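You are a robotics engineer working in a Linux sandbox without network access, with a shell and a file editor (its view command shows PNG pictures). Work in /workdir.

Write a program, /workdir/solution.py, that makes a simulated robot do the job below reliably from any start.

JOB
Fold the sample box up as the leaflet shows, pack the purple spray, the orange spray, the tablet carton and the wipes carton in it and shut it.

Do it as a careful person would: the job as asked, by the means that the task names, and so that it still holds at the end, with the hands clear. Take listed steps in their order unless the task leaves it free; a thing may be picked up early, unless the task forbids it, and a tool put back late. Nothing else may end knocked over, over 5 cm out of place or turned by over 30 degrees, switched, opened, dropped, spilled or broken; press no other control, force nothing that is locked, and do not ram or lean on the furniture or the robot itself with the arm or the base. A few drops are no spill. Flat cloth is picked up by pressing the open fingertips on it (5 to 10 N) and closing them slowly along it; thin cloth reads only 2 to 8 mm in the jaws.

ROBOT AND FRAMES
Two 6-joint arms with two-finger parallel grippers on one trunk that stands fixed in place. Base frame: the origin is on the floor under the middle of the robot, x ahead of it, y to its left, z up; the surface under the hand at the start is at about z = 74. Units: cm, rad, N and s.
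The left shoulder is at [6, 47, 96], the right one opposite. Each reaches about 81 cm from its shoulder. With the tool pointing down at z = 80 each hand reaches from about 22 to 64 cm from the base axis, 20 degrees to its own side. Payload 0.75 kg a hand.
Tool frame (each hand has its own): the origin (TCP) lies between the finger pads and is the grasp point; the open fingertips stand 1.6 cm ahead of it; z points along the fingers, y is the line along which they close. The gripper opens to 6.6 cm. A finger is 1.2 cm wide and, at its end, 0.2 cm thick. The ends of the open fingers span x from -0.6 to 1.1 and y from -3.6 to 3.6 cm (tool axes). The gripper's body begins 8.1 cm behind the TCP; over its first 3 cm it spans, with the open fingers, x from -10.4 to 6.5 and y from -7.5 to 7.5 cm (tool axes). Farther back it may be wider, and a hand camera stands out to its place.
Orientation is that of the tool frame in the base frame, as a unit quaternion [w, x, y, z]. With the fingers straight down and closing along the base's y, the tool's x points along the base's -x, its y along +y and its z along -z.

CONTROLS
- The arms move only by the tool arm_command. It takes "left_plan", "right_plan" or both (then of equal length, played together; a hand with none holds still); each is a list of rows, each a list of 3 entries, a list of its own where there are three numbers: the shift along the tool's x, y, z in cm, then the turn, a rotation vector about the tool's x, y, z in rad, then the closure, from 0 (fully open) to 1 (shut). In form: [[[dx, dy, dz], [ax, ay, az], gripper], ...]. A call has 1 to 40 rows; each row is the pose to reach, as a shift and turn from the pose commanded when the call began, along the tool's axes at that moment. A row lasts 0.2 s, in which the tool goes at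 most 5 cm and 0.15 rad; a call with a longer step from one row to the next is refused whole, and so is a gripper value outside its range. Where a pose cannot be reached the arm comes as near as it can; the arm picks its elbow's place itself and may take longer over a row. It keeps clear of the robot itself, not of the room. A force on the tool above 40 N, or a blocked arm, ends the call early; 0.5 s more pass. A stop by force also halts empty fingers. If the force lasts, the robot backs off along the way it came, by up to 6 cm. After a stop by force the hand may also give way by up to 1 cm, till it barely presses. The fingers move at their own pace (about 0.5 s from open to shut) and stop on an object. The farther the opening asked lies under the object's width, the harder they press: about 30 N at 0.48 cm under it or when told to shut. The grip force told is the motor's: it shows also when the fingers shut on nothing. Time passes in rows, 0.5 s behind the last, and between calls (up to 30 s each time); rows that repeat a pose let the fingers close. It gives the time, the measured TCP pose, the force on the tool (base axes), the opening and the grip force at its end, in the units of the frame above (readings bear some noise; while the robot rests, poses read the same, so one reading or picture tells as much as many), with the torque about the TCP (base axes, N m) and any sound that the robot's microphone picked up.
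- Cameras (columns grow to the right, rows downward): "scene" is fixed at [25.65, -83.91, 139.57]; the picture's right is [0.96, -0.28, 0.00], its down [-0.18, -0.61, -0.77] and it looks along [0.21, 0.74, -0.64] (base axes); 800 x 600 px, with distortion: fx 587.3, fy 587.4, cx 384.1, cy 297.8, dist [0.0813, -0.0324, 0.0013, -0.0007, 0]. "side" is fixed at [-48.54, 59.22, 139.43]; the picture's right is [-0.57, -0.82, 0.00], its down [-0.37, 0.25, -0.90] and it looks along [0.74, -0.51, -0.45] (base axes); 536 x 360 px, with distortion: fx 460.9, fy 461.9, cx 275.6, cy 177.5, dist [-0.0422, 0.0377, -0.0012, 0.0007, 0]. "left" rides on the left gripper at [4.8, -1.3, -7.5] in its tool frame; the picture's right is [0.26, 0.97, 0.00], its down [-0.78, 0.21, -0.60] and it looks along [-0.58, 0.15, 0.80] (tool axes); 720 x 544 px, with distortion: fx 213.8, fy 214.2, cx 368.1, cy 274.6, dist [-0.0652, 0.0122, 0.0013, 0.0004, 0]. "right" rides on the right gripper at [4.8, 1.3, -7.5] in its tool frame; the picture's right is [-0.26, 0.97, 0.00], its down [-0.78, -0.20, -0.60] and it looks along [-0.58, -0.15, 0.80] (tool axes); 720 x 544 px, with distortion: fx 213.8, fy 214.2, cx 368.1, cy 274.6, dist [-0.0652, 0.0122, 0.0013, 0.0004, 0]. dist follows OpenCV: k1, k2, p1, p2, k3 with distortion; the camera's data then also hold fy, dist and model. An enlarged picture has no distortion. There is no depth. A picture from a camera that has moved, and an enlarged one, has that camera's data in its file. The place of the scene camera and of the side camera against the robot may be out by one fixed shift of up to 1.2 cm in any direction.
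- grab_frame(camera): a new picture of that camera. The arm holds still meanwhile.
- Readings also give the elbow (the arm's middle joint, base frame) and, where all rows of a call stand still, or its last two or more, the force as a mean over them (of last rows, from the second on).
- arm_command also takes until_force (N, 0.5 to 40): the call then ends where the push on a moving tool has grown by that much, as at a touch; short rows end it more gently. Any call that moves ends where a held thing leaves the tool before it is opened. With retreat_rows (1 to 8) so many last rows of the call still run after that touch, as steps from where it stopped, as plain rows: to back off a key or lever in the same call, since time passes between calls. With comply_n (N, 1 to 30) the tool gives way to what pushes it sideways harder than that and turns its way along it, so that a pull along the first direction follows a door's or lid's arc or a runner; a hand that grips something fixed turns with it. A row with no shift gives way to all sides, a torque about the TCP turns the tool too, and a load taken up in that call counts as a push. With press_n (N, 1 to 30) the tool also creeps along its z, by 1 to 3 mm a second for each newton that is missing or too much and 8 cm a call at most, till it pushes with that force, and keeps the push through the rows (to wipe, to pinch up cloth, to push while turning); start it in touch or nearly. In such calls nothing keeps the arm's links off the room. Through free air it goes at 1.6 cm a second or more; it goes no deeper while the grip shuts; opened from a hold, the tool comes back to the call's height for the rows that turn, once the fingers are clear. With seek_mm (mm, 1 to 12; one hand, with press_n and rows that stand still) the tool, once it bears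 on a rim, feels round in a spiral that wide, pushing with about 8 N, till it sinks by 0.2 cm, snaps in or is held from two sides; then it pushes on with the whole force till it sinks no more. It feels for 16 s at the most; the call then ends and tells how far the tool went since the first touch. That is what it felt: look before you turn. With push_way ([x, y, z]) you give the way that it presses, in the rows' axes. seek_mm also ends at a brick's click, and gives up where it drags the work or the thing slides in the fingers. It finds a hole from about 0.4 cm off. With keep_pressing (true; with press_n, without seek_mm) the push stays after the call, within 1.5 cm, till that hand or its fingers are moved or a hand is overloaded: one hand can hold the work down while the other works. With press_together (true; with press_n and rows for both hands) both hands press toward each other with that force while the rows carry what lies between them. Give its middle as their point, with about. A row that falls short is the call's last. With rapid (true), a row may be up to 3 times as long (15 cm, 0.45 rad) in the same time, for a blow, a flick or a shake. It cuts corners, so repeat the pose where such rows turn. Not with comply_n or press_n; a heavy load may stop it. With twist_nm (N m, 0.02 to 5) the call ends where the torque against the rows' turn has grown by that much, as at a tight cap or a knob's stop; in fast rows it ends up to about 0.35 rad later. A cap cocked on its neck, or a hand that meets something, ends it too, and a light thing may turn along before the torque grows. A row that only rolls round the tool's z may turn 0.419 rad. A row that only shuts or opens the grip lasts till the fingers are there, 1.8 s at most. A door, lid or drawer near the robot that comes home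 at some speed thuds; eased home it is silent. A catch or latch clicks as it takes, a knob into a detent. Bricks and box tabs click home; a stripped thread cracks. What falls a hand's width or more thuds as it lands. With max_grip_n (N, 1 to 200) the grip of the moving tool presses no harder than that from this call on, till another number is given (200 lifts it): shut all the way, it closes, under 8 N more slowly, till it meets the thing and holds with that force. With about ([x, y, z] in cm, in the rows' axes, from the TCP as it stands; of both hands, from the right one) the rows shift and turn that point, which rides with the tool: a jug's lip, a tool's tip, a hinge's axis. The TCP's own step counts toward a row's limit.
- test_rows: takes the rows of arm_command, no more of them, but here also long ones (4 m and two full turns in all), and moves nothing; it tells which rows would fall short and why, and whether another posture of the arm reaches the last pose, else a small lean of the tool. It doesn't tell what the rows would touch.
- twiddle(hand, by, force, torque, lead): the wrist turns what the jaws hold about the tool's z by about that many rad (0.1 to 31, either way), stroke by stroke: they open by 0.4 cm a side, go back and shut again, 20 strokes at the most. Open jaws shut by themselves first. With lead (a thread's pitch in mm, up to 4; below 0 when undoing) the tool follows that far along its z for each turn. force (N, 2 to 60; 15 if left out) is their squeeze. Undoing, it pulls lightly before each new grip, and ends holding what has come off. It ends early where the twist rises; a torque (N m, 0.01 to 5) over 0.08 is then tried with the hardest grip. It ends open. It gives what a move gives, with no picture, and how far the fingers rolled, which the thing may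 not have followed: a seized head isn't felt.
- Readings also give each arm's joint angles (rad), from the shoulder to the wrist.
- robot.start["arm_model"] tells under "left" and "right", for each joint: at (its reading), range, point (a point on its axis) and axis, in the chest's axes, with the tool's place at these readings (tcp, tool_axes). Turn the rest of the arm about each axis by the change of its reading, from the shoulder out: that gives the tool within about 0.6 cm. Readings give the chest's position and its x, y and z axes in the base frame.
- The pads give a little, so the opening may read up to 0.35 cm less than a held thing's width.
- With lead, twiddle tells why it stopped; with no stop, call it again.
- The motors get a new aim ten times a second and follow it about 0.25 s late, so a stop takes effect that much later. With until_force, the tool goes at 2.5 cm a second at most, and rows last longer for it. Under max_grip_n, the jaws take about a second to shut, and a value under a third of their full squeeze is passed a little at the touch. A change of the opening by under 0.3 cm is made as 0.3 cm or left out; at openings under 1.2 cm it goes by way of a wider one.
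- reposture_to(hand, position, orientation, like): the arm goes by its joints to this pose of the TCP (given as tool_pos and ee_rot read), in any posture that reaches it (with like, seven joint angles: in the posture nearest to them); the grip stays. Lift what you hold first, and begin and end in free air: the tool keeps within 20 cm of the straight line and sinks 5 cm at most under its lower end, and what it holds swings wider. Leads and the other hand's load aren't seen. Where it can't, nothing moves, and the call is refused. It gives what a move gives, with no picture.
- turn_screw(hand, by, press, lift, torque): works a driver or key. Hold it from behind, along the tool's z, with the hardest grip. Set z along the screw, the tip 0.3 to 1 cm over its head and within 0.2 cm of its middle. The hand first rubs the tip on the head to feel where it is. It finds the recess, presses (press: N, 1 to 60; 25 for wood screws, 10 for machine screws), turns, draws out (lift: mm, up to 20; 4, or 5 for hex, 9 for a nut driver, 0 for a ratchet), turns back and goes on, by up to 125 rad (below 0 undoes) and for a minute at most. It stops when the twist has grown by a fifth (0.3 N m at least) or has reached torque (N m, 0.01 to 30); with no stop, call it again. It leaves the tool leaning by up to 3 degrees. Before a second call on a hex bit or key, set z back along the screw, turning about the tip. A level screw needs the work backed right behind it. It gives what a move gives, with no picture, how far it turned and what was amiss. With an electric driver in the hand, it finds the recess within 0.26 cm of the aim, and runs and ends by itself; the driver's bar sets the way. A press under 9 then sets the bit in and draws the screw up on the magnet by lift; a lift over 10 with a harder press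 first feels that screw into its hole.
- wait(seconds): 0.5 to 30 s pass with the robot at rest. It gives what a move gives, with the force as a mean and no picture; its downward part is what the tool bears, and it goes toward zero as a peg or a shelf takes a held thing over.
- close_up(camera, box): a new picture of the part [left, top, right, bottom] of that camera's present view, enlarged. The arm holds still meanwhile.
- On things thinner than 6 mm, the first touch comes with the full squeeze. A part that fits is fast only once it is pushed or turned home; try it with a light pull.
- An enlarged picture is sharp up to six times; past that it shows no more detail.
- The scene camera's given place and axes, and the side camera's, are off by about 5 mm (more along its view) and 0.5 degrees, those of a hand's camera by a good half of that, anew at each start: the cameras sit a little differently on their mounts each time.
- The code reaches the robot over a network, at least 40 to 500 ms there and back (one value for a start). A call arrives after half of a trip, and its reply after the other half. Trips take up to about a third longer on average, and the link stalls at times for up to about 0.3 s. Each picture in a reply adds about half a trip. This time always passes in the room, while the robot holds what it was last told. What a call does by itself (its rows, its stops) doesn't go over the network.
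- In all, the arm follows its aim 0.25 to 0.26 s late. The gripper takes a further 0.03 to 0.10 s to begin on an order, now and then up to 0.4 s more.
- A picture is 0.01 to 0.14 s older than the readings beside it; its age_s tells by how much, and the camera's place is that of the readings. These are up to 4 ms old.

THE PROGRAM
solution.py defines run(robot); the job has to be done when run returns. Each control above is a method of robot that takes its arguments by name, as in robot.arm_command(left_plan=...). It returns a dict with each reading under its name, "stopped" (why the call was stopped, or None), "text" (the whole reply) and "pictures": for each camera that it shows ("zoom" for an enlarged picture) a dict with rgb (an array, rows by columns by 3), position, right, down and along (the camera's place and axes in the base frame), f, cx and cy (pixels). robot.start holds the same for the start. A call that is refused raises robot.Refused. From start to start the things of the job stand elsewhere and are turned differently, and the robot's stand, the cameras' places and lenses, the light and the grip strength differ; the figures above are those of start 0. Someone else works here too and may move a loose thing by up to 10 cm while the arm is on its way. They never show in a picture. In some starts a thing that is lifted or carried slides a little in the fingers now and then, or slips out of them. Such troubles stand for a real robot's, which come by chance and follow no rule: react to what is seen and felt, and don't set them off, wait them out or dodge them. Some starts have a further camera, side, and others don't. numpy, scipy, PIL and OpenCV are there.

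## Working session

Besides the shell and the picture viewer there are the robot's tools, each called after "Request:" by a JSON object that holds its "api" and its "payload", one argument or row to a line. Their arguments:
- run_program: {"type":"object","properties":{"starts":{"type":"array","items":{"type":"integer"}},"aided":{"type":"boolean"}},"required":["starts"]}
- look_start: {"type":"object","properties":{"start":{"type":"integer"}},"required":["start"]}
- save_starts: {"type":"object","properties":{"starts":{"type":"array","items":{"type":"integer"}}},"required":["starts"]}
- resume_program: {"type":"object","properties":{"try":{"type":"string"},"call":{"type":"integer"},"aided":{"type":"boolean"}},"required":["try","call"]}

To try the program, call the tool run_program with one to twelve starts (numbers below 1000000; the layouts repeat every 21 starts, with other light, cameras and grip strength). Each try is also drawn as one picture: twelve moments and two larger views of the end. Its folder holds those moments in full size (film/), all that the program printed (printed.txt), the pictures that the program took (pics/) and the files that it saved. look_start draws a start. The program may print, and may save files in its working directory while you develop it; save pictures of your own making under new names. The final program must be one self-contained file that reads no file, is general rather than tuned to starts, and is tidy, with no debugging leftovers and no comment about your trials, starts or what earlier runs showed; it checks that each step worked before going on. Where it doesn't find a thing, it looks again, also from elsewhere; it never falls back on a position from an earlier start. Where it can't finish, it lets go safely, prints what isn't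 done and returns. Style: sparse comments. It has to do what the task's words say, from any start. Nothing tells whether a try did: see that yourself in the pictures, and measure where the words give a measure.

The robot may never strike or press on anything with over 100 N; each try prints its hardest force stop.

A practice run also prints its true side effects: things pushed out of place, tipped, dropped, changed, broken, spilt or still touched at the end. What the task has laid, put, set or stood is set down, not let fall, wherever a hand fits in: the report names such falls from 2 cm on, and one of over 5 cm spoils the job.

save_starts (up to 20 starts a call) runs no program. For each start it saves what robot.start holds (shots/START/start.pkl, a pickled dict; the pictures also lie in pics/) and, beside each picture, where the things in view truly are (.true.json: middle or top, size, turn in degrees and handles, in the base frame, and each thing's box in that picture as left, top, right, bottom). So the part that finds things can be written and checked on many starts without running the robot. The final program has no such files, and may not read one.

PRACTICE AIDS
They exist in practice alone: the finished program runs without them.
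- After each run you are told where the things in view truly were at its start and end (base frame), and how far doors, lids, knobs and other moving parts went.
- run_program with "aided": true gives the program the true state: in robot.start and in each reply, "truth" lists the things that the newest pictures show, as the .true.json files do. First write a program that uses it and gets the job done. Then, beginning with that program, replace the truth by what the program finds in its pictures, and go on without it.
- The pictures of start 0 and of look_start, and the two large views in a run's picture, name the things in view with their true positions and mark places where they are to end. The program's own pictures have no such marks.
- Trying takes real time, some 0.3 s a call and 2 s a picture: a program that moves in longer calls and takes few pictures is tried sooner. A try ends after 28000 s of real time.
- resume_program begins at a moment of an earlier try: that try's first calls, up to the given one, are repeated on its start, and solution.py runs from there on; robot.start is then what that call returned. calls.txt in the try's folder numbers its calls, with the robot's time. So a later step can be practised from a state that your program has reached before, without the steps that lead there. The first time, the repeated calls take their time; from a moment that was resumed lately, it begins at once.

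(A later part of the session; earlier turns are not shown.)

Request:
{"api": "run_program", "payload": {
  "starts": [9,0,3,13,16,19],
  "aided": true
}}

```text
start 9: the program crashed; ended at 312 s after 291 calls; force stops 1, the hardest at 40 N; side effects: none; picture: runs/087_start9/film.png
truly, at the start (base frame, cm): sample box middle [38.3, -8.9, 74.1], turned 176.0 degrees; purple spray middle [27.6, 26.2, 76.1], turned -92.0 degrees; sample box inside top [38.3, -9.1, 74.3], turned 176.0 degrees; orange spray middle [27.4, 19.8, 76.1], turned -92.0 degrees; tablet carton middle [50.3, 14.1, 75.1], turned 4.0 degrees; wipes carton middle [51.7, 25.2, 75.0], turned 37.0 degrees; bottle rest middle [27.4, 23.0, 74.6], turned -92.0 degrees; sample box right side middle [26.3, -8.1, 74.1], turned to 0.0 degrees (shut 90.0, open 0.0); sample box right front ear middle [27.0, 2.6, 74.1], turned to -0.0 degrees (shut 90.0, open 0.0); sample box inner wall middle [39.4, 7.0, 74.1], turned to 0.0 degrees (shut 90.0, open 0.0); sample box right back ear middle [25.6, -18.6, 74.1], turned to 0.0 degrees (shut 90.0, open 0.0); sample box front wall middle [39.0, 1.6, 74.1], turned to -0.0 degrees (shut 90.0, open 0.0); sample box wall top middle [39.2, 4.4, 74.1], turned to -0.0 degrees (shut 90.0, open 0.0); sample box back wall middle [37.6, -19.5, 74.1], turned to -0.0 degrees (shut 90.0, open 0.0); sample box left side middle [50.3, -9.7, 74.1], turned to 0.0 degrees (shut 90.0, open 0.0); sample box right lid wing middle [25.9, -29.1, 74.1], turned to 0.0 degrees (shut 90.0, open 0.0)
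truly, at the end (base frame, cm): sample box middle [32.2, -9.2, 74.2], turned 176.0 degrees; purple spray middle [27.6, 26.2, 76.1], turned -92.0 degrees; sample box inside top [32.2, -9.3, 74.3], turned 176.0 degrees; orange spray middle [27.4, 19.8, 76.1], turned -92.0 degrees; tablet carton middle [50.3, 14.1, 75.1], turned 4.0 degrees; wipes carton middle [51.7, 25.2, 75.0], turned 37.0 degrees; sample box left side middle [41.8, -9.8, 76.6], turned to 90.1 degrees (shut 90.0, open 0.0); sample box left front ear middle [44.3, 0.1, 76.6], turned to -39.5 degrees (shut 90.0, open 0.0); sample box left back ear middle [42.9, -19.8, 76.5], turned to -39.6 degrees (shut 90.0, open 0.0); sample box front wall middle [32.9, 1.4, 74.2], turned to 0.1 degrees (shut 90.0, open 0.0); sample box back wall middle [31.5, -19.7, 74.1], turned to -0.0 degrees (shut 90.0, open 0.0); sample box wall top middle [33.1, 4.1, 74.2], turned to 0.0 degrees (shut 90.0, open 0.0); sample box inner wall middle [33.3, 6.8, 74.2], turned to 0.0 degrees (shut 90.0, open 0.0); sample box left lid wing middle [41.8, -30.8, 74.2], turned to 0.0 degrees (shut 90.0, open 0.0); sample box right side middle [20.1, -8.4, 74.2], turned to 0.1 degrees (shut 90.0, open 0.0); sample box lid middle [30.8, -29.8, 74.2], turned to 0.0 degrees (shut 90.0, open 0.0)
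truly, parts that move: sample box right side turns from 90 (shut) to 0 (open) degrees: 0 at the start, 0 to 0.1 on the way, 0.1 at the end; sample box right front ear turns from 90 (shut) to 0 (open) degrees: -0 at the start, -0 to -0 on the way, 0 at the end; sample box inner wall turns from 90 (shut) to 0 (open) degrees: 0 at the start, 0 to 0 on the way, 0 at the end; sample box right back ear turns from 90 (shut) to 0 (open) degrees: 0 at the start, 0 to 0 on the way, 0 at the end; sample box front wall turns from 90 (shut) to 0 (open) degrees: -0 at the start, -0 to 0.2 on the way, 0.1 at the end; sample box wall top turns from 90 (shut) to 0 (open) degrees: -0 at the start, -0 to -0 on the way, 0 at the end; sample box back wall turns from 90 (shut) to 0 (open) degrees: -0 at the start, -0 to 0.1 on the way, -0 at the end; sample box left side turns from 90 (shut) to 0 (open) degrees: 0 at the start, 0 to 161.6 on the way, 90.1 at the end
Traceback (most recent call last):
  File "solution.py", line 2285, in run
    plain_run(SPY)
    ~~~~~~~~~^^^^^
  File "solution.py", line 2167, in run
    step()
    ~~~~^^
  File "solution.py", line 1919, in fold
    self.raise_flap(side, (0, 3, -3, 5.5, -5.5), 87, 101)
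    ~~~~~~~~~~~~~~~^^^^^^^^^^^^^^^^^^^^^^^^^^^^^^^^^^^^^^
  File "solution.py", line 1717, in raise_flap
    self.crease(name, low, high, lambda goal: self.stroke(name, spots, goal), 171)
    ~~~~~~~~~~~^^^^^^^^^^^^^^^^^^^^^^^^^^^^^^^^^^^^^^^^^^^^^^^^^^^^^^^^^^^^^^^^^^^
  File "solution.py", line 1710, in crease
    if (self.attempt(bend, goal) or 0) > goal - 3:
        ~~~~~~~~~~~~^^^^^^^^^^^^
  File "solution.py", line 1563, in attempt
    return action(*args)
  File "solution.py", line 1717, in <lambda>
    self.crease(name, low, high, lambda goal: self.stroke(name, spots, goal), 171)
                                              ~~~~~~~~~~~^^^^^^^^^^^^^^^^^^^
  File "solution.py", line 1672, in stroke
    hand, option, *_ = self.prepare(options)
                       ~~~~~~~~~~~~^^^^^^^^^
  File "solution.py", line 1544, in prepare
    self.drag(choice.place)
    ~~~~~~~~~^^^^^^^^^^^^^^
  File "solution.py", line 1644, in drag
    self.worked = ['side' + option.team] * (self.plan.box.angles['front'] < 80)
                  ~~~~~~~~~~~~~~~~~~~~~~~^~~~~~~~~~~~~~~~~~~~~~~~~~~~~~~~~~~~~~
TypeError: can't multiply sequence by non-int of type 'numpy.bool'

start 0: the program crashed; ended at 440 s after 297 calls; force stops 0; side effects: none; picture: runs/087_start0/film.png
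truly, at the start (base frame, cm): sample box middle [43.4, -14.5, 74.1], turned 165.0 degrees; purple spray middle [31.5, 19.7, 76.1], turned -25.0 degrees; sample box inside top [43.3, -14.6, 74.3], turned 165.0 degrees; orange spray middle [37.3, 17.0, 76.1], turned -25.0 degrees; tablet carton middle [66.2, 16.3, 75.1], turned 137.0 degrees; wipes carton middle [54.1, 18.5, 75.0], turned 91.0 degrees; sample box right side middle [31.7, -11.3, 74.1], turned to 0.0 degrees (shut 90.0, open 0.0); sample box right back ear middle [29.0, -21.4, 74.1], turned to 0.0 degrees (shut 90.0, open 0.0); sample box right front ear middle [34.6, -0.9, 74.1], turned to -0.0 degrees (shut 90.0, open 0.0); sample box back wall middle [40.6, -24.7, 74.1], turned to -0.0 degrees (shut 90.0, open 0.0); bottle rest middle [34.3, 18.3, 74.6], turned -25.0 degrees; sample box front wall middle [46.2, -4.3, 74.1], turned to -0.0 degrees (shut 90.0, open 0.0); sample box wall top middle [46.9, -1.6, 74.1], turned to -0.0 degrees (shut 90.0, open 0.0); sample box right lid wing middle [27.2, -31.7, 74.1], turned to 0.0 degrees (shut 90.0, open 0.0); sample box inner wall middle [47.6, 1.0, 74.1], turned to 0.0 degrees (shut 90.0, open 0.0); sample box lid middle [37.9, -34.4, 74.1], turned to 0.0 degrees (shut 90.0, open 0.0)
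truly, at the end (base frame, cm): sample box middle [37.5, -13.6, 74.2], turned 165.0 degrees; purple spray middle [31.5, 19.7, 76.1], turned -25.0 degrees; sample box inside top [37.4, -13.7, 74.3], turned 165.0 degrees; orange spray middle [37.3, 17.0, 76.1], turned -25.0 degrees; tablet carton middle [66.2, 16.3, 75.1], turned 137.0 degrees; wipes carton middle [54.1, 18.5, 75.0], turned 91.0 degrees; sample box left side middle [46.7, -16.1, 76.6], turned to 91.5 degrees (shut 90.0, open 0.0); sample box left back ear middle [45.8, -26.1, 76.6], turned to -40.3 degrees (shut 90.0, open 0.0); sample box left front ear middle [51.2, -6.9, 76.6], turned to -40.2 degrees (shut 90.0, open 0.0); sample box back wall middle [34.7, -23.8, 74.1], turned to -0.0 degrees (shut 90.0, open 0.0); sample box front wall middle [40.3, -3.4, 74.2], turned to 0.1 degrees (shut 90.0, open 0.0); sample box wall top middle [41.0, -0.7, 74.2], turned to -0.0 degrees (shut 90.0, open 0.0); sample box inner wall middle [41.7, 1.9, 74.2], turned to -0.0 degrees (shut 90.0, open 0.0); sample box left lid wing middle [42.6, -36.7, 74.2], turned to 0.0 degrees (shut 90.0, open 0.0); sample box right side middle [25.8, -10.3, 74.2], turned to 0.2 degrees (shut 90.0, open 0.0); sample box lid middle [32.0, -33.4, 74.1], turned to 0.0 degrees (shut 90.0, open 0.0)
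truly, parts that move: sample box right side turns from 90 (shut) to 0 (open) degrees: 0 at the start, 0 to 0.2 on the way, 0.2 at the end; sample box right back ear turns from 90 (shut) to 0 (open) degrees: 0 at the start, 0 to 0 on the way, 0 at the end; sample box right front ear turns from 90 (shut) to 0 (open) degrees: -0 at the start, -0 to 0.1 on the way, 0.1 at the end; sample box back wall turns from 90 (shut) to 0 (open) degrees: -0 at the start, -0 to 0.1 on the way, -0 at the end; sample box front wall turns from 90 (shut) to 0 (open) degrees: -0 at the start, -0 to 0.2 on the way, 0.1 at the end; sample box wall top turns from 90 (shut) to 0 (open) degrees: -0 at the start, -0 to -0 on the way, -0 at the end; sample box right lid wing turns from 90 (shut) to 0 (open) degrees: 0 at the start, 0 to 0 on the way, 0 at the end; sample box inner wall turns from 90 (shut) to 0 (open) degrees: 0 at the start, 0 to 0 on the way, -0 at the end
Traceback (most recent call last):
  File "solution.py", line 2285, in run
    plain_run(SPY)
    ~~~~~~~~~^^^^^
  File "solution.py", line 2167, in run
    step()
    ~~~~^^
  File "solution.py", line 1919, in fold
    self.raise_flap(side, (0, 3, -3, 5.5, -5.5), 87, 101)
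    ~~~~~~~~~~~~~~~^^^^^^^^^^^^^^^^^^^^^^^^^^^^^^^^^^^^^^
  File "solution.py", line 1717, in raise_flap
    self.crease(name, low, high, lambda goal: self.stroke(name, spots, goal), 171)
    ~~~~~~~~~~~^^^^^^^^^^^^^^^^^^^^^^^^^^^^^^^^^^^^^^^^^^^^^^^^^^^^^^^^^^^^^^^^^^^
  File "solution.py", line 1710, in crease
    if (self.attempt(bend, goal) or 0) > goal - 3:
        ~~~~~~~~~~~~^^^^^^^^^^^^
  File "solution.py", line 1563, in attempt
    return action(*args)
  File "solution.py", line 1717, in <lambda>
    self.crease(name, low, high, lambda goal: self.stroke(name, spots, goal), 171)
                                              ~~~~~~~~~~~^^^^^^^^^^^^^^^^^^^
  File "solution.py", line 1672, in stroke
    hand, option, *_ = self.prepare(options)
                       ~~~~~~~~~~~~^^^^^^^^^
  File "solution.py", line 1544, in prepare
    self.drag(choice.place)
    ~~~~~~~~~^^^^^^^^^^^^^^
  File "solution.py", line 1644, in drag
    self.worked = ['side' + option.team] * (self.plan.box.angles['front'] < 80)
                  ~~~~~~~~~~~~~~~~~~~~~~~^~~~~~~~~~~~~~~~~~~~~~~~~~~~~~~~~~~~~~
TypeError: can't multiply sequence by non-int of type 'numpy.bool'

start 3: the program crashed; ended at 373 s after 325 calls; force stops 1, the hardest at 40 N; side effects: none; picture: runs/087_start3/film.png
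truly, at the start (base frame, cm): sample box middle [44.8, -18.3, 74.1], turned -178.0 degrees; purple spray middle [40.4, 10.7, 76.1], turned 85.0 degrees; sample box inside top [44.8, -18.4, 74.3], turned -178.0 degrees; orange spray middle [41.0, 17.0, 76.1], turned 85.0 degrees; tablet carton middle [56.7, 2.7, 75.1], turned 110.0 degrees; wipes carton middle [61.8, 14.6, 75.0], turned -139.0 degrees; sample box right side middle [32.7, -18.6, 74.1], turned to 0.0 degrees (shut 90.0, open 0.0); sample box right front ear middle [32.4, -7.9, 74.1], turned to -0.0 degrees (shut 90.0, open 0.0); bottle rest middle [40.8, 13.8, 74.6], turned 85.0 degrees; sample box front wall middle [44.5, -7.7, 74.1], turned to -0.0 degrees (shut 90.0, open 0.0); sample box wall top middle [44.4, -4.9, 74.1], turned to -0.0 degrees (shut 90.0, open 0.0); sample box inner wall middle [44.3, -2.3, 74.1], turned to 0.0 degrees (shut 90.0, open 0.0); sample box right back ear middle [33.0, -29.1, 74.1], turned to 0.0 degrees (shut 90.0, open 0.0); sample box back wall middle [45.1, -28.8, 74.1], turned to -0.0 degrees (shut 90.0, open 0.0); sample box left front ear middle [56.5, -7.2, 74.1], turned to -0.0 degrees (shut 90.0, open 0.0); sample box left side middle [56.8, -17.9, 74.1], turned to 0.0 degrees (shut 90.0, open 0.0)
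truly, at the end (base frame, cm): sample box middle [33.6, -16.2, 74.2], turned -174.0 degrees; purple spray middle [40.4, 10.7, 76.1], turned 85.0 degrees; sample box inside top [33.7, -16.4, 74.3], turned -174.0 degrees; orange spray middle [41.0, 17.0, 76.1], turned 85.0 degrees; tablet carton middle [56.7, 2.7, 75.1], turned 110.0 degrees; wipes carton middle [61.8, 14.6, 75.0], turned -139.0 degrees; sample box left side middle [43.3, -15.3, 76.6], turned to 89.0 degrees (shut 90.0, open 0.0); sample box left back ear middle [45.9, -25.1, 76.5], turned to -36.8 degrees (shut 90.0, open 0.0); sample box left front ear middle [44.1, -5.0, 76.5], turned to -36.7 degrees (shut 90.0, open 0.0); sample box back wall middle [34.7, -26.7, 74.2], turned to 0.0 degrees (shut 90.0, open 0.0); sample box front wall middle [32.6, -5.7, 74.2], turned to 0.1 degrees (shut 90.0, open 0.0); sample box wall top middle [32.4, -3.0, 74.2], turned to -0.0 degrees (shut 90.0, open 0.0); sample box inner wall middle [32.1, -0.3, 74.2], turned to -0.0 degrees (shut 90.0, open 0.0); sample box left lid wing middle [46.7, -36.0, 74.2], turned to 0.0 degrees (shut 90.0, open 0.0); sample box right side middle [21.6, -17.4, 74.2], turned to 0.0 degrees (shut 90.0, open 0.0); sample box lid middle [35.6, -36.7, 74.1], turned to -0.0 degrees (shut 90.0, open 0.0)
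truly, parts that move: sample box right side turns from 90 (shut) to 0 (open) degrees: 0 at the start, 0 to 0 on the way, 0 at the end; sample box right front ear turns from 90 (shut) to 0 (open) degrees: -0 at the start, -0 to -0 on the way, -0 at the end; sample box front wall turns from 90 (shut) to 0 (open) degrees: -0 at the start, -0 to 0.1 on the way, 0.1 at the end; sample box wall top turns from 90 (shut) to 0 (open) degrees: -0 at the start, -0 to -0 on the way, -0 at the end; sample box inner wall turns from 90 (shut) to 0 (open) degrees: 0 at the start, 0 to 0 on the way, -0 at the end; sample box right back ear turns from 90 (shut) to 0 (open) degrees: 0 at the start, 0 to 0.7 on the way, 0.7 at the end; sample box back wall turns from 90 (shut) to 0 (open) degrees: -0 at the start, -0 to 0.1 on the way, 0 at the end; sample box left front ear turns from 90 (shut) to 0 (open) degrees: -0 at the start, -77.2 to -0 on the way, -36.7 at the end
Traceback (most recent call last):
  File "solution.py", line 2285, in run
    plain_run(SPY)
    ~~~~~~~~~^^^^^
  File "solution.py", line 2167, in run
    step()
    ~~~~^^
  File "solution.py", line 1919, in fold
    self.raise_flap(side, (0, 3, -3, 5.5, -5.5), 87, 101)
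    ~~~~~~~~~~~~~~~^^^^^^^^^^^^^^^^^^^^^^^^^^^^^^^^^^^^^^
  File "solution.py", line 1717, in raise_flap
    self.crease(name, low, high, lambda goal: self.stroke(name, spots, goal), 171)
    ~~~~~~~~~~~^^^^^^^^^^^^^^^^^^^^^^^^^^^^^^^^^^^^^^^^^^^^^^^^^^^^^^^^^^^^^^^^^^^
  File "solution.py", line 1710, in crease
    if (self.attempt(bend, goal) or 0) > goal - 3:
        ~~~~~~~~~~~~^^^^^^^^^^^^
  File "solution.py", line 1563, in attempt
    return action(*args)
  File "solution.py", line 1717, in <lambda>
    self.crease(name, low, high, lambda goal: self.stroke(name, spots, goal), 171)
                                              ~~~~~~~~~~~^^^^^^^^^^^^^^^^^^^
  File "solution.py", line 1672, in stroke
    hand, option, *_ = self.prepare(options)
                       ~~~~~~~~~~~~^^^^^^^^^
  File "solution.py", line 1544, in prepare
    self.drag(choice.place)
    ~~~~~~~~~^^^^^^^^^^^^^^
  File "solution.py", line 1644, in drag
    self.worked = ['side' + option.team] * (self.plan.box.angles['front'] < 80)
                  ~~~~~~~~~~~~~~~~~~~~~~~^~~~~~~~~~~~~~~~~~~~~~~~~~~~~~~~~~~~~~
TypeError: can't multiply sequence by non-int of type 'numpy.bool'

start 13: the program crashed; ended at 544 s after 465 calls; force stops 0; side effects: none; picture: runs/087_start13/film.png
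truly, at the start (base frame, cm): sample box middle [43.4, -9.1, 74.1], turned 153.0 degrees; purple spray middle [37.7, 17.5, 76.1], turned 176.0 degrees; sample box inside top [43.4, -9.2, 74.3], turned 153.0 degrees; orange spray middle [31.3, 18.0, 76.1], turned 176.0 degrees; tablet carton middle [47.1, 15.8, 75.1], turned -169.0 degrees; wipes carton middle [61.3, 20.8, 75.0], turned -108.0 degrees; sample box right side middle [32.6, -3.7, 74.1], turned to 0.0 degrees (shut 90.0, open 0.0); sample box right back ear middle [28.0, -13.1, 74.1], turned to 0.0 degrees (shut 90.0, open 0.0); sample box right front ear middle [37.5, 5.9, 74.1], turned to -0.0 degrees (shut 90.0, open 0.0); sample box back wall middle [38.7, -18.6, 74.1], turned to -0.0 degrees (shut 90.0, open 0.0); sample box front wall middle [48.2, 0.4, 74.1], turned to -0.0 degrees (shut 90.0, open 0.0); sample box wall top middle [49.4, 2.8, 74.1], turned to -0.0 degrees (shut 90.0, open 0.0); bottle rest middle [34.5, 17.8, 74.6], turned 176.0 degrees; sample box inner wall middle [50.6, 5.2, 74.1], turned to 0.0 degrees (shut 90.0, open 0.0); sample box right lid wing middle [24.2, -22.9, 74.1], turned to 0.0 degrees (shut 90.0, open 0.0); sample box left side middle [54.2, -14.5, 74.1], turned to 0.0 degrees (shut 90.0, open 0.0)
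truly, at the end (base frame, cm): sample box middle [44.6, -10.0, 74.2], turned 154.0 degrees; purple spray middle [37.7, 17.5, 76.1], turned 176.0 degrees; sample box inside top [44.6, -10.1, 74.3], turned 154.0 degrees; orange spray middle [31.3, 18.0, 76.1], turned 176.0 degrees; tablet carton middle [47.1, 15.8, 75.1], turned -169.0 degrees; wipes carton middle [61.3, 20.8, 75.0], turned -108.0 degrees; sample box left side middle [53.4, -14.2, 76.6], turned to 88.6 degrees (shut 90.0, open 0.0); sample box left back ear middle [50.5, -23.9, 76.5], turned to -37.7 degrees (shut 90.0, open 0.0); sample box back wall middle [40.0, -19.5, 74.2], turned to -0.0 degrees (shut 90.0, open 0.0); sample box left front ear middle [59.4, -5.9, 76.5], turned to -37.6 degrees (shut 90.0, open 0.0); sample box front wall middle [49.3, -0.5, 74.2], turned to 0.2 degrees (shut 90.0, open 0.0); sample box left lid wing middle [45.4, -33.6, 74.2], turned to 0.0 degrees (shut 90.0, open 0.0); box leaflet middle [71.7, -23.1, 87.3], turned -99.0 degrees; sample box right side middle [35.9, -5.7, 76.6], turned to 86.8 degrees (shut 90.0, open 0.0); sample box wall top middle [50.5, 2.0, 74.2], turned to 0.0 degrees (shut 90.0, open 0.0); sample box lid middle [35.6, -28.5, 74.1], turned to 0.0 degrees (shut 90.0, open 0.0)
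truly, parts that move: sample box right side turns from 90 (shut) to 0 (open) degrees: 0 at the start, 0 to 161.1 on the way, 86.8 at the end; sample box right back ear turns from 90 (shut) to 0 (open) degrees: 0 at the start, -78.5 to 0.5 on the way, -37.8 at the end; sample box right front ear turns from 90 (shut) to 0 (open) degrees: -0 at the start, -78.6 to 0.5 on the way, -37.8 at the end; sample box back wall turns from 90 (shut) to 0 (open) degrees: -0 at the start, -0.1 to 0.1 on the way, -0 at the end; sample box front wall turns from 90 (shut) to 0 (open) degrees: -0 at the start, -0.1 to 0.2 on the way, 0.2 at the end; sample box wall top turns from 90 (shut) to 0 (open) degrees: -0 at the start, -0 to 0.1 on the way, 0 at the end; sample box inner wall turns from 90 (shut) to 0 (open) degrees: 0 at the start, 0 to 0.1 on the way, 0.1 at the end; sample box right lid wing turns from 90 (shut) to 0 (open) degrees: 0 at the start, 0 to 0 on the way, 0 at the end
Traceback (most recent call last):
  File "solution.py", line 2285, in run
    plain_run(SPY)
    ~~~~~~~~~^^^^^
  File "solution.py", line 2167, in run
    step()
    ~~~~^^
  File "solution.py", line 1921, in fold
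    self.fold_ear(ear)
    ~~~~~~~~~~~~~^^^^^
  File "solution.py", line 1750, in fold_ear
    self.crease(ear, low, 108, lambda goal: self.sweep_ear(ear, goal), 183)
    ~~~~~~~~~~~^^^^^^^^^^^^^^^^^^^^^^^^^^^^^^^^^^^^^^^^^^^^^^^^^^^^^^^^^^^^
  File "solution.py", line 1710, in crease
    if (self.attempt(bend, goal) or 0) > goal - 3:
        ~~~~~~~~~~~~^^^^^^^^^^^^
  File "solution.py", line 1563, in attempt
    return action(*args)
  File "solution.py", line 1750, in <lambda>
    self.crease(ear, low, 108, lambda goal: self.sweep_ear(ear, goal), 183)
                                            ~~~~~~~~~~~~~~^^^^^^^^^^^
  File "solution.py", line 1735, in sweep_ear
    choice = self.prepare(options, HANDS, lambda: floor_holds(spots))
  File "solution.py", line 1544, in prepare
    self.drag(choice.place)
    ~~~~~~~~~^^^^^^^^^^^^^^
  File "solution.py", line 1644, in drag
    self.worked = ['side' + option.team] * (self.plan.box.angles['front'] < 80)
                  ~~~~~~~~~~~~~~~~~~~~~~~^~~~~~~~~~~~~~~~~~~~~~~~~~~~~~~~~~~~~~
TypeError: can't multiply sequence by non-int of type 'numpy.bool'

start 16: the program crashed; ended at 401 s after 358 calls; force stops 1, the hardest at 40 N; side effects: none; picture: runs/087_start16/film.png
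truly, at the start (base frame, cm): sample box middle [41.3, -4.1, 74.2], turned 176.0 degrees; purple spray middle [40.2, 25.5, 76.1], turned -78.0 degrees; sample box inside top [41.3, -4.3, 74.3], turned 176.0 degrees; orange spray middle [41.5, 19.3, 76.1], turned -78.0 degrees; tablet carton middle [54.9, 23.1, 75.1], turned -90.0 degrees; wipes carton middle [62.2, 25.2, 75.0], turned 104.0 degrees; bottle rest middle [40.8, 22.4, 74.6], turned -79.0 degrees; sample box right side middle [29.2, -3.4, 74.2], turned to -0.0 degrees (shut 90.0, open 0.0); sample box inner wall middle [42.3, 11.8, 74.1], turned to 0.0 degrees (shut 90.0, open 0.0); sample box wall top middle [42.1, 9.2, 74.1], turned to 0.0 degrees (shut 90.0, open 0.0); sample box right front ear middle [29.9, 7.3, 74.1], turned to -0.0 degrees (shut 90.0, open 0.0); sample box front wall middle [41.9, 6.4, 74.1], turned to -0.0 degrees (shut 90.0, open 0.0); sample box right back ear middle [28.6, -13.9, 74.2], turned to 0.0 degrees (shut 90.0, open 0.0); sample box back wall middle [40.6, -14.7, 74.1], turned to -0.0 degrees (shut 90.0, open 0.0); sample box left side middle [53.3, -4.9, 74.2], turned to -0.0 degrees (shut 90.0, open 0.0); sample box left front ear middle [54.0, 5.8, 74.2], turned to 0.0 degrees (shut 90.0, open 0.0)
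truly, at the end (base frame, cm): sample box middle [32.3, -8.8, 74.2], turned 179.0 degrees; purple spray middle [40.2, 25.5, 76.1], turned -78.0 degrees; sample box inside top [32.3, -9.0, 74.3], turned 179.0 degrees; orange spray middle [41.5, 19.3, 76.1], turned -78.0 degrees; tablet carton middle [54.9, 23.1, 75.1], turned -90.0 degrees; wipes carton middle [62.2, 25.2, 75.0], turned 104.0 degrees; sample box left side middle [42.0, -9.1, 76.6], turned to 88.1 degrees (shut 90.0, open 0.0); sample box left front ear middle [43.9, 1.1, 76.5], turned to -35.6 degrees (shut 90.0, open 0.0); sample box left back ear middle [43.3, -19.1, 76.5], turned to -35.7 degrees (shut 90.0, open 0.0); sample box front wall middle [32.5, 1.7, 74.2], turned to 0.1 degrees (shut 90.0, open 0.0); sample box back wall middle [32.0, -19.4, 74.1], turned to -0.0 degrees (shut 90.0, open 0.0); sample box wall top middle [32.6, 4.5, 74.2], turned to -0.0 degrees (shut 90.0, open 0.0); sample box inner wall middle [32.6, 7.2, 74.2], turned to -0.0 degrees (shut 90.0, open 0.0); sample box left lid wing middle [42.8, -30.0, 74.2], turned to 0.3 degrees (shut 90.0, open 0.0); sample box right side middle [20.2, -8.6, 74.2], turned to 0.0 degrees (shut 90.0, open 0.0); sample box lid middle [31.8, -29.5, 74.2], turned to 0.0 degrees (shut 90.0, open 0.0)
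truly, parts that move: sample box right side turns from 90 (shut) to 0 (open) degrees: -0 at the start, -0 to -0 on the way, 0 at the end; sample box inner wall turns from 90 (shut) to 0 (open) degrees: 0 at the start, 0 to 0 on the way, -0 at the end; sample box wall top turns from 90 (shut) to 0 (open) degrees: 0 at the start, 0 to 0 on the way, -0 at the end; sample box right front ear turns from 90 (shut) to 0 (open) degrees: -0 at the start, -0 to -0 on the way, -0 at the end; sample box front wall turns from 90 (shut) to 0 (open) degrees: -0 at the start, -0 to 0.1 on the way, 0.1 at the end; sample box right back ear turns from 90 (shut) to 0 (open) degrees: 0 at the start, 0 to 0 on the way, -0 at the end; sample box back wall turns from 90 (shut) to 0 (open) degrees: -0 at the start, -0 to 0.2 on the way, -0 at the end; sample box left side turns from 90 (shut) to 0 (open) degrees: -0 at the start, -0 to 160.8 on the way, 88.1 at the end
Traceback (most recent call last):
  File "solution.py", line 2285, in run
    plain_run(SPY)
    ~~~~~~~~~^^^^^
  File "solution.py", line 2167, in run
    step()
    ~~~~^^
  File "solution.py", line 1919, in fold
    self.raise_flap(side, (0, 3, -3, 5.5, -5.5), 87, 101)
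    ~~~~~~~~~~~~~~~^^^^^^^^^^^^^^^^^^^^^^^^^^^^^^^^^^^^^^
  File "solution.py", line 1717, in raise_flap
    self.crease(name, low, high, lambda goal: self.stroke(name, spots, goal), 171)
    ~~~~~~~~~~~^^^^^^^^^^^^^^^^^^^^^^^^^^^^^^^^^^^^^^^^^^^^^^^^^^^^^^^^^^^^^^^^^^^
  File "solution.py", line 1710, in crease
    if (self.attempt(bend, goal) or 0) > goal - 3:
        ~~~~~~~~~~~~^^^^^^^^^^^^
  File "solution.py", line 1563, in attempt
    return action(*args)
  File "solution.py", line 1717, in <lambda>
    self.crease(name, low, high, lambda goal: self.stroke(name, spots, goal), 171)
                                              ~~~~~~~~~~~^^^^^^^^^^^^^^^^^^^
  File "solution.py", line 1672, in stroke
    hand, option, *_ = self.prepare(options)
                       ~~~~~~~~~~~~^^^^^^^^^
  File "solution.py", line 1544, in prepare
    self.drag(choice.place)
    ~~~~~~~~~^^^^^^^^^^^^^^
  File "solution.py", line 1644, in drag
    self.worked = ['side' + option.team] * (self.plan.box.angles['front'] < 80)
                  ~~~~~~~~~~~~~~~~~~~~~~~^~~~~~~~~~~~~~~~~~~~~~~~~~~~~~~~~~~~~~
TypeError: can't multiply sequence by non-int of type 'numpy.bool'

start 19: the program ran to its end; ended at 82 s after 65 calls; force stops 2, the hardest at 40 N; side effects: none; picture: runs/087_start19/film.png
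truly, at the start (base frame, cm): sample box middle [35.3, -6.8, 74.1], turned -149.0 degrees; purple spray middle [33.6, 24.0, 76.1], turned 180.0 degrees; sample box inside top [35.4, -6.9, 74.3], turned -149.0 degrees; orange spray middle [27.2, 24.0, 76.1], turned 180.0 degrees; tablet carton middle [59.2, 17.9, 75.1], turned 53.0 degrees; wipes carton middle [46.8, 19.6, 75.0], turned 164.0 degrees; sample box front wall middle [29.9, 2.3, 74.1], turned to -0.0 degrees (shut 90.0, open 0.0); sample box back wall middle [40.7, -15.9, 74.1], turned to -0.0 degrees (shut 90.0, open 0.0); sample box right side middle [24.9, -12.9, 74.1], turned to 0.0 degrees (shut 90.0, open 0.0); sample box left side middle [45.7, -0.6, 74.1], turned to 0.0 degrees (shut 90.0, open 0.0); sample box wall top middle [28.5, 4.7, 74.1], turned to -0.0 degrees (shut 90.0, open 0.0); sample box inner wall middle [27.1, 7.0, 74.1], turned to 0.0 degrees (shut 90.0, open 0.0); sample box right front ear middle [19.4, -3.7, 74.1], turned to -0.0 degrees (shut 90.0, open 0.0); sample box right back ear middle [30.3, -22.0, 74.1], turned to 0.0 degrees (shut 90.0, open 0.0); sample box left front ear middle [40.2, 8.6, 74.1], turned to -0.0 degrees (shut 90.0, open 0.0); sample box left back ear middle [51.0, -9.7, 74.1], turned to 0.0 degrees (shut 90.0, open 0.0)
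truly, at the end (base frame, cm): sample box middle [35.3, -6.8, 74.1], turned -149.0 degrees; purple spray middle [33.6, 24.0, 76.1], turned 180.0 degrees; sample box inside top [35.4, -6.9, 74.3], turned -149.0 degrees; orange spray middle [27.2, 24.0, 76.1], turned 180.0 degrees; tablet carton middle [59.2, 17.9, 75.1], turned 53.0 degrees; wipes carton middle [46.8, 19.6, 75.0], turned 164.0 degrees; sample box left front ear middle [40.2, 8.6, 74.1], turned to -0.0 degrees (shut 90.0, open 0.0); sample box front wall middle [29.9, 2.3, 74.1], turned to -0.0 degrees (shut 90.0, open 0.0); sample box wall top middle [28.5, 4.7, 74.1], turned to -0.0 degrees (shut 90.0, open 0.0); sample box inner wall middle [27.1, 7.0, 74.1], turned to 0.0 degrees (shut 90.0, open 0.0); sample box left side middle [45.7, -0.6, 74.1], turned to 0.0 degrees (shut 90.0, open 0.0); sample box right front ear middle [19.4, -3.7, 74.1], turned to -0.0 degrees (shut 90.0, open 0.0); sample box left back ear middle [51.0, -9.7, 74.1], turned to 0.0 degrees (shut 90.0, open 0.0); bottle rest middle [30.4, 24.1, 74.6], turned 180.0 degrees; sample box back wall middle [40.7, -15.9, 74.1], turned to -0.0 degrees (shut 90.0, open 0.0); sample box right lid wing middle [36.5, -30.4, 74.1], turned to 0.0 degrees (shut 90.0, open 0.0)
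truly, parts that move: sample box front wall turns from 90 (shut) to 0 (open) degrees: -0 at the start, -0 to -0 on the way, -0 at the end; sample box back wall turns from 90 (shut) to 0 (open) degrees: -0 at the start, -0 to -0 on the way, -0 at the end; sample box right side turns from 90 (shut) to 0 (open) degrees: 0 at the start, 0 to 0 on the way, 0 at the end; sample box left side turns from 90 (shut) to 0 (open) degrees: 0 at the start, 0 to 0 on the way, 0 at the end; sample box wall top turns from 90 (shut) to 0 (open) degrees: -0 at the start, -0 to -0 on the way, -0 at the end; sample box inner wall turns from 90 (shut) to 0 (open) degrees: 0 at the start, 0 to 0 on the way, 0 at the end; sample box right front ear turns from 90 (shut) to 0 (open) degrees: -0 at the start, -0 to -0 on the way, -0 at the end; sample box right back ear turns from 90 (shut) to 0 (open) degrees: 0 at the start, 0 to 0 on the way, 0 at the end
stopped in row 4 (left hand): the force on the tool passed its limit at 40 N, of 23 rows; not done: finding the box, folding it, packing it, shutting it
```

```bash
cd /workdir/runs; ls 087_start9 | head; for n in 9 13; do echo "== $n"; grep -v register 087_start$n/log.txt | cut -c1-170; grep register 087_start$n/log.txt | awk '{printf "%s/%s ", $4,$5}'; echo; done; echo == 19;  cat 087_start19/log.txt | cut -c1-150
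```

```text
calls.txt
dump.pkl
film
film.png
log.txt
pics
printed.txt
solution.py
== 9
   0    0 home (38.6,-8.8,-4)  | (38.3,-8.9,-4) 
  80   96 !! stopped in row 4 (right hand): the force on the tool passed its limit at 40 N, of 25 rows
 107  130 surveyed (38.7,-9.0,-4)  -3.88 edge 20.0 fixed ['scene', 'side'] n [13, 12] misfit 1.36 | (38.3,-8.9,-4) 
 107  130    left [ 0.01 -0.13  0.29  0.22 -1.62  0.1   0.08 -0.14  0.18  0.    0.16  0.    0.09  0.03 -0.36 -0.16 -0.04 -0.01]
 107  130    right [ 0.77 -0.26 -0.14 -2.81 -0.94 -1.17 -0.09  0.18  0.1  -0.11  0.44  0.02  0.18  0.04 -0.05 -0.14 -0.13 -0.02]
 120  144    miss right -0.05
 127  148  drag right to (34.7,-9.0,-4) | (35.2,-8.8,-3) side+=0 side-=0
 134  156 stroke right side+ (5.5, 0, -1) plan 43 peak 29
 138  159    miss right 0.12
 142  165   op 5.18(5.72) 6N | (35.1,-8.8,-3) side+=37
 150  169    look 2 [ 0.11  0.16 -0.65]  | (34.8,-8.9,-3) side+=14
 159  177 stroke right side+ (5.5, 0, -1) plan 63 peak 29
 163  181    miss right 0.03
 167  187   op 4.55(5.03) 6N | (34.5,-8.9,-4) side+=58
 175  190    look 2 [ 0.19  0.11 -0.24]  | (34.2,-9.0,-4) side+=27
 184  200 stroke right side+ (5.5, 0, -1) plan 85 peak 28
 188  204    miss right 0.08
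 192  210   op 3.7(4.31) 0N | (34.1,-9.0,-4) side+=87
 200  214    look 2 [ 0.25  0.19 -0.23]  | (33.0,-9.2,-4) side+=44
 211  224 stroke right side+ (3, 0, -1) plan 149 peak 27
 215  227    miss right 0.06
 221  238 !! stopped in row 13 (right hand): the held thing left the tool, of 13 rows
 231  248    look 3 [ 0.02 -0.08  0.04]  | (32.2,-9.2,-4) side+=76 fore ear+=-1 rear ear+=-1
 240  261 stroke right side+ (3, -12, -1) plan 165 peak 27
 244  265    miss right -0.01
 248  272   op 1.29(1.09) 22N | (32.4,-9.2,-4) side+=161
 256  276    look 2 [ 0.09  0.1  -0.02]  | (32.2,-9.2,-4) side+=86 fore ear+=-37 rear ear+=-37
 265  286 stroke right side+ (3, -12, -1) plan 163 peak 25
 269  290    miss right 0.04
 273  297   op 1.33(1.18) 18N | (32.3,-9.2,-4) side+=162
 281  301    look 2 [ 0.12  0.12 -0.08]  | (32.2,-9.2,-4) side+=90 fore ear+=-40 rear ear+=-40
766/0.95 862/0.90 922/0.97 1078/0.98 1021/0.99 863/1.00 831/0.99 1011/0.99 1214/0.99 829/1.00 679/1.00 1023/0.99 927/1.00 873/1.00 694/0.99 843/1.00 1139/1.00 899/0.99 1013/0.99 1176/0.99 1021/0.99 986/1.00 1019/0.99 1242/1.00 1206/1.00 1661/1.00 1615/1.00 
== 13
   0    0 home (43.0,-8.1,-26)  | (43.4,-9.1,-27) 
 114  159 surveyed (43.6,-8.5,-27)  -26.59 edge 24.5 fixed ['scene', 'side'] n [13, 13] misfit 1.19 | (43.4,-9.1,-27) 
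 114  159    left [ 0.39 -0.23 -0.21 -1.57 -2.23 -1.22 -0.65  0.21 -0.03  0.07  0.38 -0.01 -0.41  0.05  0.02 -0.14 -0.31  0.02]
 114  159    right [-1.1  -0.23  0.02  3.19  0.38  4.79  0.07  0.26 -0.    0.17 -0.01 -0.04  0.07 -0.1  -0.03  0.06  0.01  0.08]
 123  170 stroke right side+ (5.5, 0, -1) plan 43 peak 31
 127  174    miss right 0.26
 131  181   op 4.82(5.72) 6N | (43.4,-9.0,-27) side+=34
 139  185    look 2 [ 0.05 -0.07 -0.36]  | (42.9,-8.8,-27) side+=12
 149  196 stroke right side+ (3, 12, -1) plan 63 peak 28
 153  200    miss right 0.30
 157  207   op 4.84(5.05) 4N | (42.8,-8.8,-28) side+=59
 165  211    look 3 [ 0.13 -0.04 -0.14]  | (42.6,-8.8,-28) side+=28
 176  225 stroke right side+ (3, 12, -1) plan 83 peak 28
 180  229    miss right 0.24
 184  237   op 3.78(4.37) 0N | (42.6,-8.8,-28) side+=85
 192  241    look 3 [ 0.08 -0.1  -0.44]  | (41.9,-8.5,-27) side+=44
 202  254 stroke right side+ (0, 12, -1) plan 149 peak 30
 206  258    miss right 0.20
 212  269   op 1.12(1.13) 12N | (41.9,-8.6,-27) side+=140
 220  273    look 3 [ 0.11  0.   -0.38]  | (41.7,-8.2,-27) side+=75 fore ear+=1 rear ear+=1
 230  289 stroke right side+ (3, 0, -1) plan 165 peak 29
 234  293    miss right 0.17
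 238  301   op 1.23(1.09) 11N | (41.9,-8.4,-27) side+=147
 246  306    look 2 [ 0.12  0.02 -0.51]  | (41.5,-8.1,-27) side+=82 fore ear+=-6 rear ear+=-6
 256  319 stroke right side+ (3, 0, -1) plan 163 peak 28
 260  323    miss right 0.12
 264  331   op 1.34(1.18) 19N | (41.6,-8.2,-27) side+=161
 272  336    look 2 [ 0.14 -0.03 -0.35]  | (41.5,-8.0,-27) side+=89 fore ear+=-38 rear ear+=-38
 281  348 stroke right side- (-5.5, 0, 1) plan 43 peak 34
 285  352    miss right 0.28
 289  358   op 4.79(5.72) 6N | (41.6,-7.9,-27) side-=34
 297  362    look 2 [-0.08  0.11 -0.22]  | (41.9,-8.2,-27) side-=12
 307  373 stroke right side- (-5.5, -12, 1) plan 63 peak 34
 311  377    miss right 0.20
 315  383   op 4.62(5.03) 5N | (42.1,-8.1,-27) side-=50
 323  388    look 2 [-0.1   0.18 -0.1 ]  | (42.4,-8.4,-27) side-=22
 333  399 stroke right side- (-5.5, -12, 1) plan 72 peak 33
 337  403    miss right 0.17
 341  409   op 4.59(4.78) 5N | (42.5,-8.3,-27) side-=63
 349  413    look 2 [-0.07  0.17 -0.76]  | (42.6,-8.5,-26) side-=29
 359  425 stroke right side- (-5.5, -12, 1) plan 83 peak 33
 363  429    miss right 0.18
 367  435   op 4.06(4.38) 3N | (42.9,-8.4,-26) side-=74
 375  439    look 2 [-0.13  0.15 -0.57]  | (43.2,-8.6,-26) side-=36
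 385  451 stroke right side- (-5.5, -12, 1) plan 94 peak 33
 389  455    miss right 0.18
 393  462   op 3.22(3.88) 0N | (42.9,-8.5,-26) side-=99
 401  466    look 2 [-0.13  0.15 -0.72]  | (44.5,-9.5,-26) side-=51
 411  477 stroke right side- (-5.5, -12, 1) plan 153 peak 32
 415  481    miss right 0.24
 421  492   op 1.23(1.19) 16N | (44.3,-9.4,-26) side-=144
 429  496    look 2 [-0.08  0.03 -0.85]  | (44.7,-9.8,-26) side-=75 fore ear-=-5 rear ear-=-5
 438  508 stroke right side- (-5.5, -12, 1) plan 165 peak 33
 442  512    miss right 0.16
 446  520   op 1.29(1.09) 22N | (44.5,-9.6,-26) side-=161
 454  525    look 2 [ 0.01  0.16 -0.49]  | (44.6,-10.0,-26) side-=87 fore ear-=-38 rear ear-=-38
614/1.00 907/0.89 1018/0.99 1060/0.98 1455/0.98 1013/0.99 667/1.00 852/1.00 631/1.00 1107/1.00 877/1.00 1080/0.99 986/0.99 738/0.98 897/0.96 940/0.98 574/1.00 779/0.99 846/1.00 880/0.97 905/1.00 921/1.00 1546/1.00 754/1.00 994/0.99 867/1.00 2861/1.00 1333/1.00 
== 19
   0    0 home (35.8,-6.7,31)  | (35.3,-6.8,31) 
   1    0    register 691 0.97
   5    6    register 768 0.93
   6    6    register 993 0.99
  10   12    register 1117 0.97
  14   17    register 1132 0.99
  18   22    register 906 1.00
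  22   28    register 1264 1.00
  26   32    register 972 1.00
  30   37    register 898 0.99
  34   42    register 613 0.99
  40   53    register 1318 0.99
  44   57    register 602 0.99
  48   62    register 1182 0.96
  52   66    register 1005 0.97
  56   73    register 688 1.00
  59   76 !! stopped in row 4 (left hand): the force on the tool passed its limit at 40 N, of 23 rows; not done: finding the box, folding it, packing 
  65   82 !! stopped in row 4 (left hand): the force on the tool passed its limit at 40 N, of 23 rows
```

```bash
cd /workdir/runs; for n in 0 3 16; do echo "== $n"; grep -v -E 'register|miss' 087_start$n/log.txt | cut -c1-150 | sed 's/  */ /g; s/stroke right/S/' | grep -v -E '^ ?[0-9]+ [0-9]+ (op|left|right) '; grep miss 087_start$n/log.txt | awk '{printf "%s ", $5}'; echo;  grep register 087_start$n/log.txt | awk '$5<0.9{printf "%s/%s ", $4,$5}'; echo; done; sed -n 52,66p 087_start19/calls.txt | cut -c1-260
```

```text
== 0
 0 0 home (44.6,-14.7,-15) | (43.4,-14.5,-15) 
 112 176 surveyed (43.9,-14.4,-15) -14.94 edge 24.5 fixed ['scene', 'side'] n [13, 13] misfit 1.37 | (43.4,-14.5,-15) 
 132 203 drag right to (39.9,-14.4,-15) | (40.2,-14.2,-14) side+=0 side-=0
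 139 215 S side+ (5.5, 0, -1) plan 43 peak 28
 155 232 look 2 [ 0.19 -0.01 -0.25] | (39.8,-14.1,-14) side+=14
 164 247 S side+ (5.5, 0, -1) plan 63 peak 28
 180 266 look 2 [ 0.15 -0.08 0.22] | (39.2,-14.1,-15) side+=28
 190 282 S side+ (3, 0, -1) plan 86 peak 28
 206 302 look 3 [ 0.16 -0.02 0.53] | (38.0,-13.9,-16) side+=40
 216 320 S side+ (0, 0, -1) plan 129 peak 29
 234 342 look 2 [ 0.19 -0.02 0.66] | (37.7,-13.8,-16) side+=70
 244 357 S side+ (0, 0, -1) plan 165 peak 27
 260 378 look 2 [ 0.24 0.02 -0.2 ] | (37.4,-13.7,-15) side+=82 fore ear+=-7 rear ear+=-7
 270 395 S side+ (0, 0, -1) plan 163 peak 25
 286 416 look 2 [ 0.18 0.07 -0.1 ] | (37.5,-13.6,-15) side+=92 fore ear+=-40 rear ear+=-40
-0.19 -0.07 -0.04 -0.12 -0.10 -0.11 -0.23 
929/0.87 738/0.87 1037/0.89 
== 3
 0 0 home (44.3,-17.6,2) | (44.8,-18.3,2) 
 110 139 surveyed (44.3,-17.9,2) 2.00 edge 23.5 fixed ['scene', 'side'] n [12, 13] misfit 0.97 | (44.8,-18.3,2) 
 130 160 drag right to (34.3,-14.9,2) | (37.6,-15.6,8) side+=0 side-=0
 137 167 S side+ (3, 0, 1) plan 43 peak 30
 153 181 look 2 [ 0.09 -0.02 0.29] | (37.0,-15.7,7) side+=6
 165 197 S side+ (3, 0, -1) plan 50 peak 29
 181 211 look 2 [ 0.05 -0.08 -0.15] | (36.3,-15.9,7) side+=17
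 190 222 S side+ (5.5, -12, -1) plan 69 peak 29
 206 236 look 2 [ 0.15 -0.01 0.58] | (35.9,-16.0,6) side+=31
 215 246 S side+ (5.5, -12, -1) plan 90 peak 28
 231 261 look 2 [ 0.12 -0.02 0.4 ] | (34.3,-16.1,5) side+=49
 241 272 S side+ (0, -12, -1) plan 153 peak 29
 251 286 !! stopped in row 16 (right hand): the force on the tool passed its limit at 40 N, of 18 rows
 261 296 look 3 [ 0.17 -0.1 0.25] | (33.9,-16.1,5) side+=76 fore ear+=-1 rear ear+=-1
 271 311 S side+ (-3, 0, -1) plan 165 peak 26
 287 327 look 2 [ 0.08 -0.08 0.54] | (33.7,-16.2,5) side+=84 fore ear+=-8 rear ear+=-8
 297 339 S side+ (-3, 0, -1) plan 163 peak 24
 313 355 look 2 [ 0.16 -0.15 -0.28] | (33.6,-16.2,6) side+=89 fore ear+=-37 rear ear+=-37
-0.15 -0.10 -0.08 -0.11 -0.14 -0.11 -0.18 -0.22 
629/0.85 
== 16
 0 0 home (41.7,-4.8,-4) | (41.3,-4.1,-4) 
 112 140 surveyed (41.4,-4.0,-4) -3.73 edge 29.5 fixed ['scene', 'side'] n [13, 13] misfit 0.96 | (41.3,-4.1,-4) 
 134 163 drag right to (35.4,-10.0,-4) | (36.4,-8.5,1) side+=0 side-=0
 143 175 S side+ (5.5, 0, -1) plan 43 peak 32
 159 189 look 2 [ 0.12 0.03 -0.8 ] | (35.7,-8.5,0) side+=13
 168 198 S side+ (5.5, 0, -1) plan 62 peak 31
 184 212 look 3 [ 0.12 0.18 -0.76] | (35.1,-8.6,-1) side+=26
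 193 224 S side+ (5.5, 0, -1) plan 82 peak 29
 209 238 look 3 [ 0.03 -0.01 -0.36] | (34.1,-8.7,-2) side+=38
 220 250 S side+ (3, 0, -1) plan 122 peak 29
 238 267 look 3 [ 0.18 -0.01 -0.31] | (33.5,-8.7,-2) side+=64
 249 279 S side+ (0, 0, -1) plan 161 peak 30
 267 296 look 2 [ 0.17 0.06 -0.5 ] | (33.0,-8.8,-2) side+=77 fore ear+=-0 rear ear+=-1
 278 308 S side+ (0, 0, -1) plan 165 peak 28
 294 324 look 3 [ 0.05 -0.04 -0.49] | (32.7,-8.8,-2) side+=83 fore ear+=-7 rear ear+=-7
 305 340 S side+ (0, 0, -1) plan 163 peak 26
 313 350 !! stopped in row 16 (right hand): the force on the tool passed its limit at 40 N, of 22 rows
 323 360 look 3 [ 0.12 -0.04 -0.05] | (32.4,-8.9,-2) side+=84 fore ear+=-8 rear ear+=-8
 332 374 S side+ (3, -12, -1) plan 163 peak 26
 348 389 look 2 [ 0.06 0.08 -0.79] | (32.3,-8.8,-1) side+=88 fore ear+=-36 rear ear+=-36
-0.16 0.04 -0.02 0.00 -0.04 -0.08 -0.08 -0.12 -0.07 

52 66.6 s grab_frame
53 67.9 s reposture_to
54 68.3 s test_rows
55 73.1 s arm_command
56 73.4 s grab_frame
57 74.7 s reposture_to
58 74.9 s test_rows
59 76.4 s arm_command
60 77.3 s reposture_to
61 77.6 s test_rows
62 79.0 s arm_command
63 80.0 s reposture_to
64 80.3 s test_rows
65 81.7 s arm_command
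```

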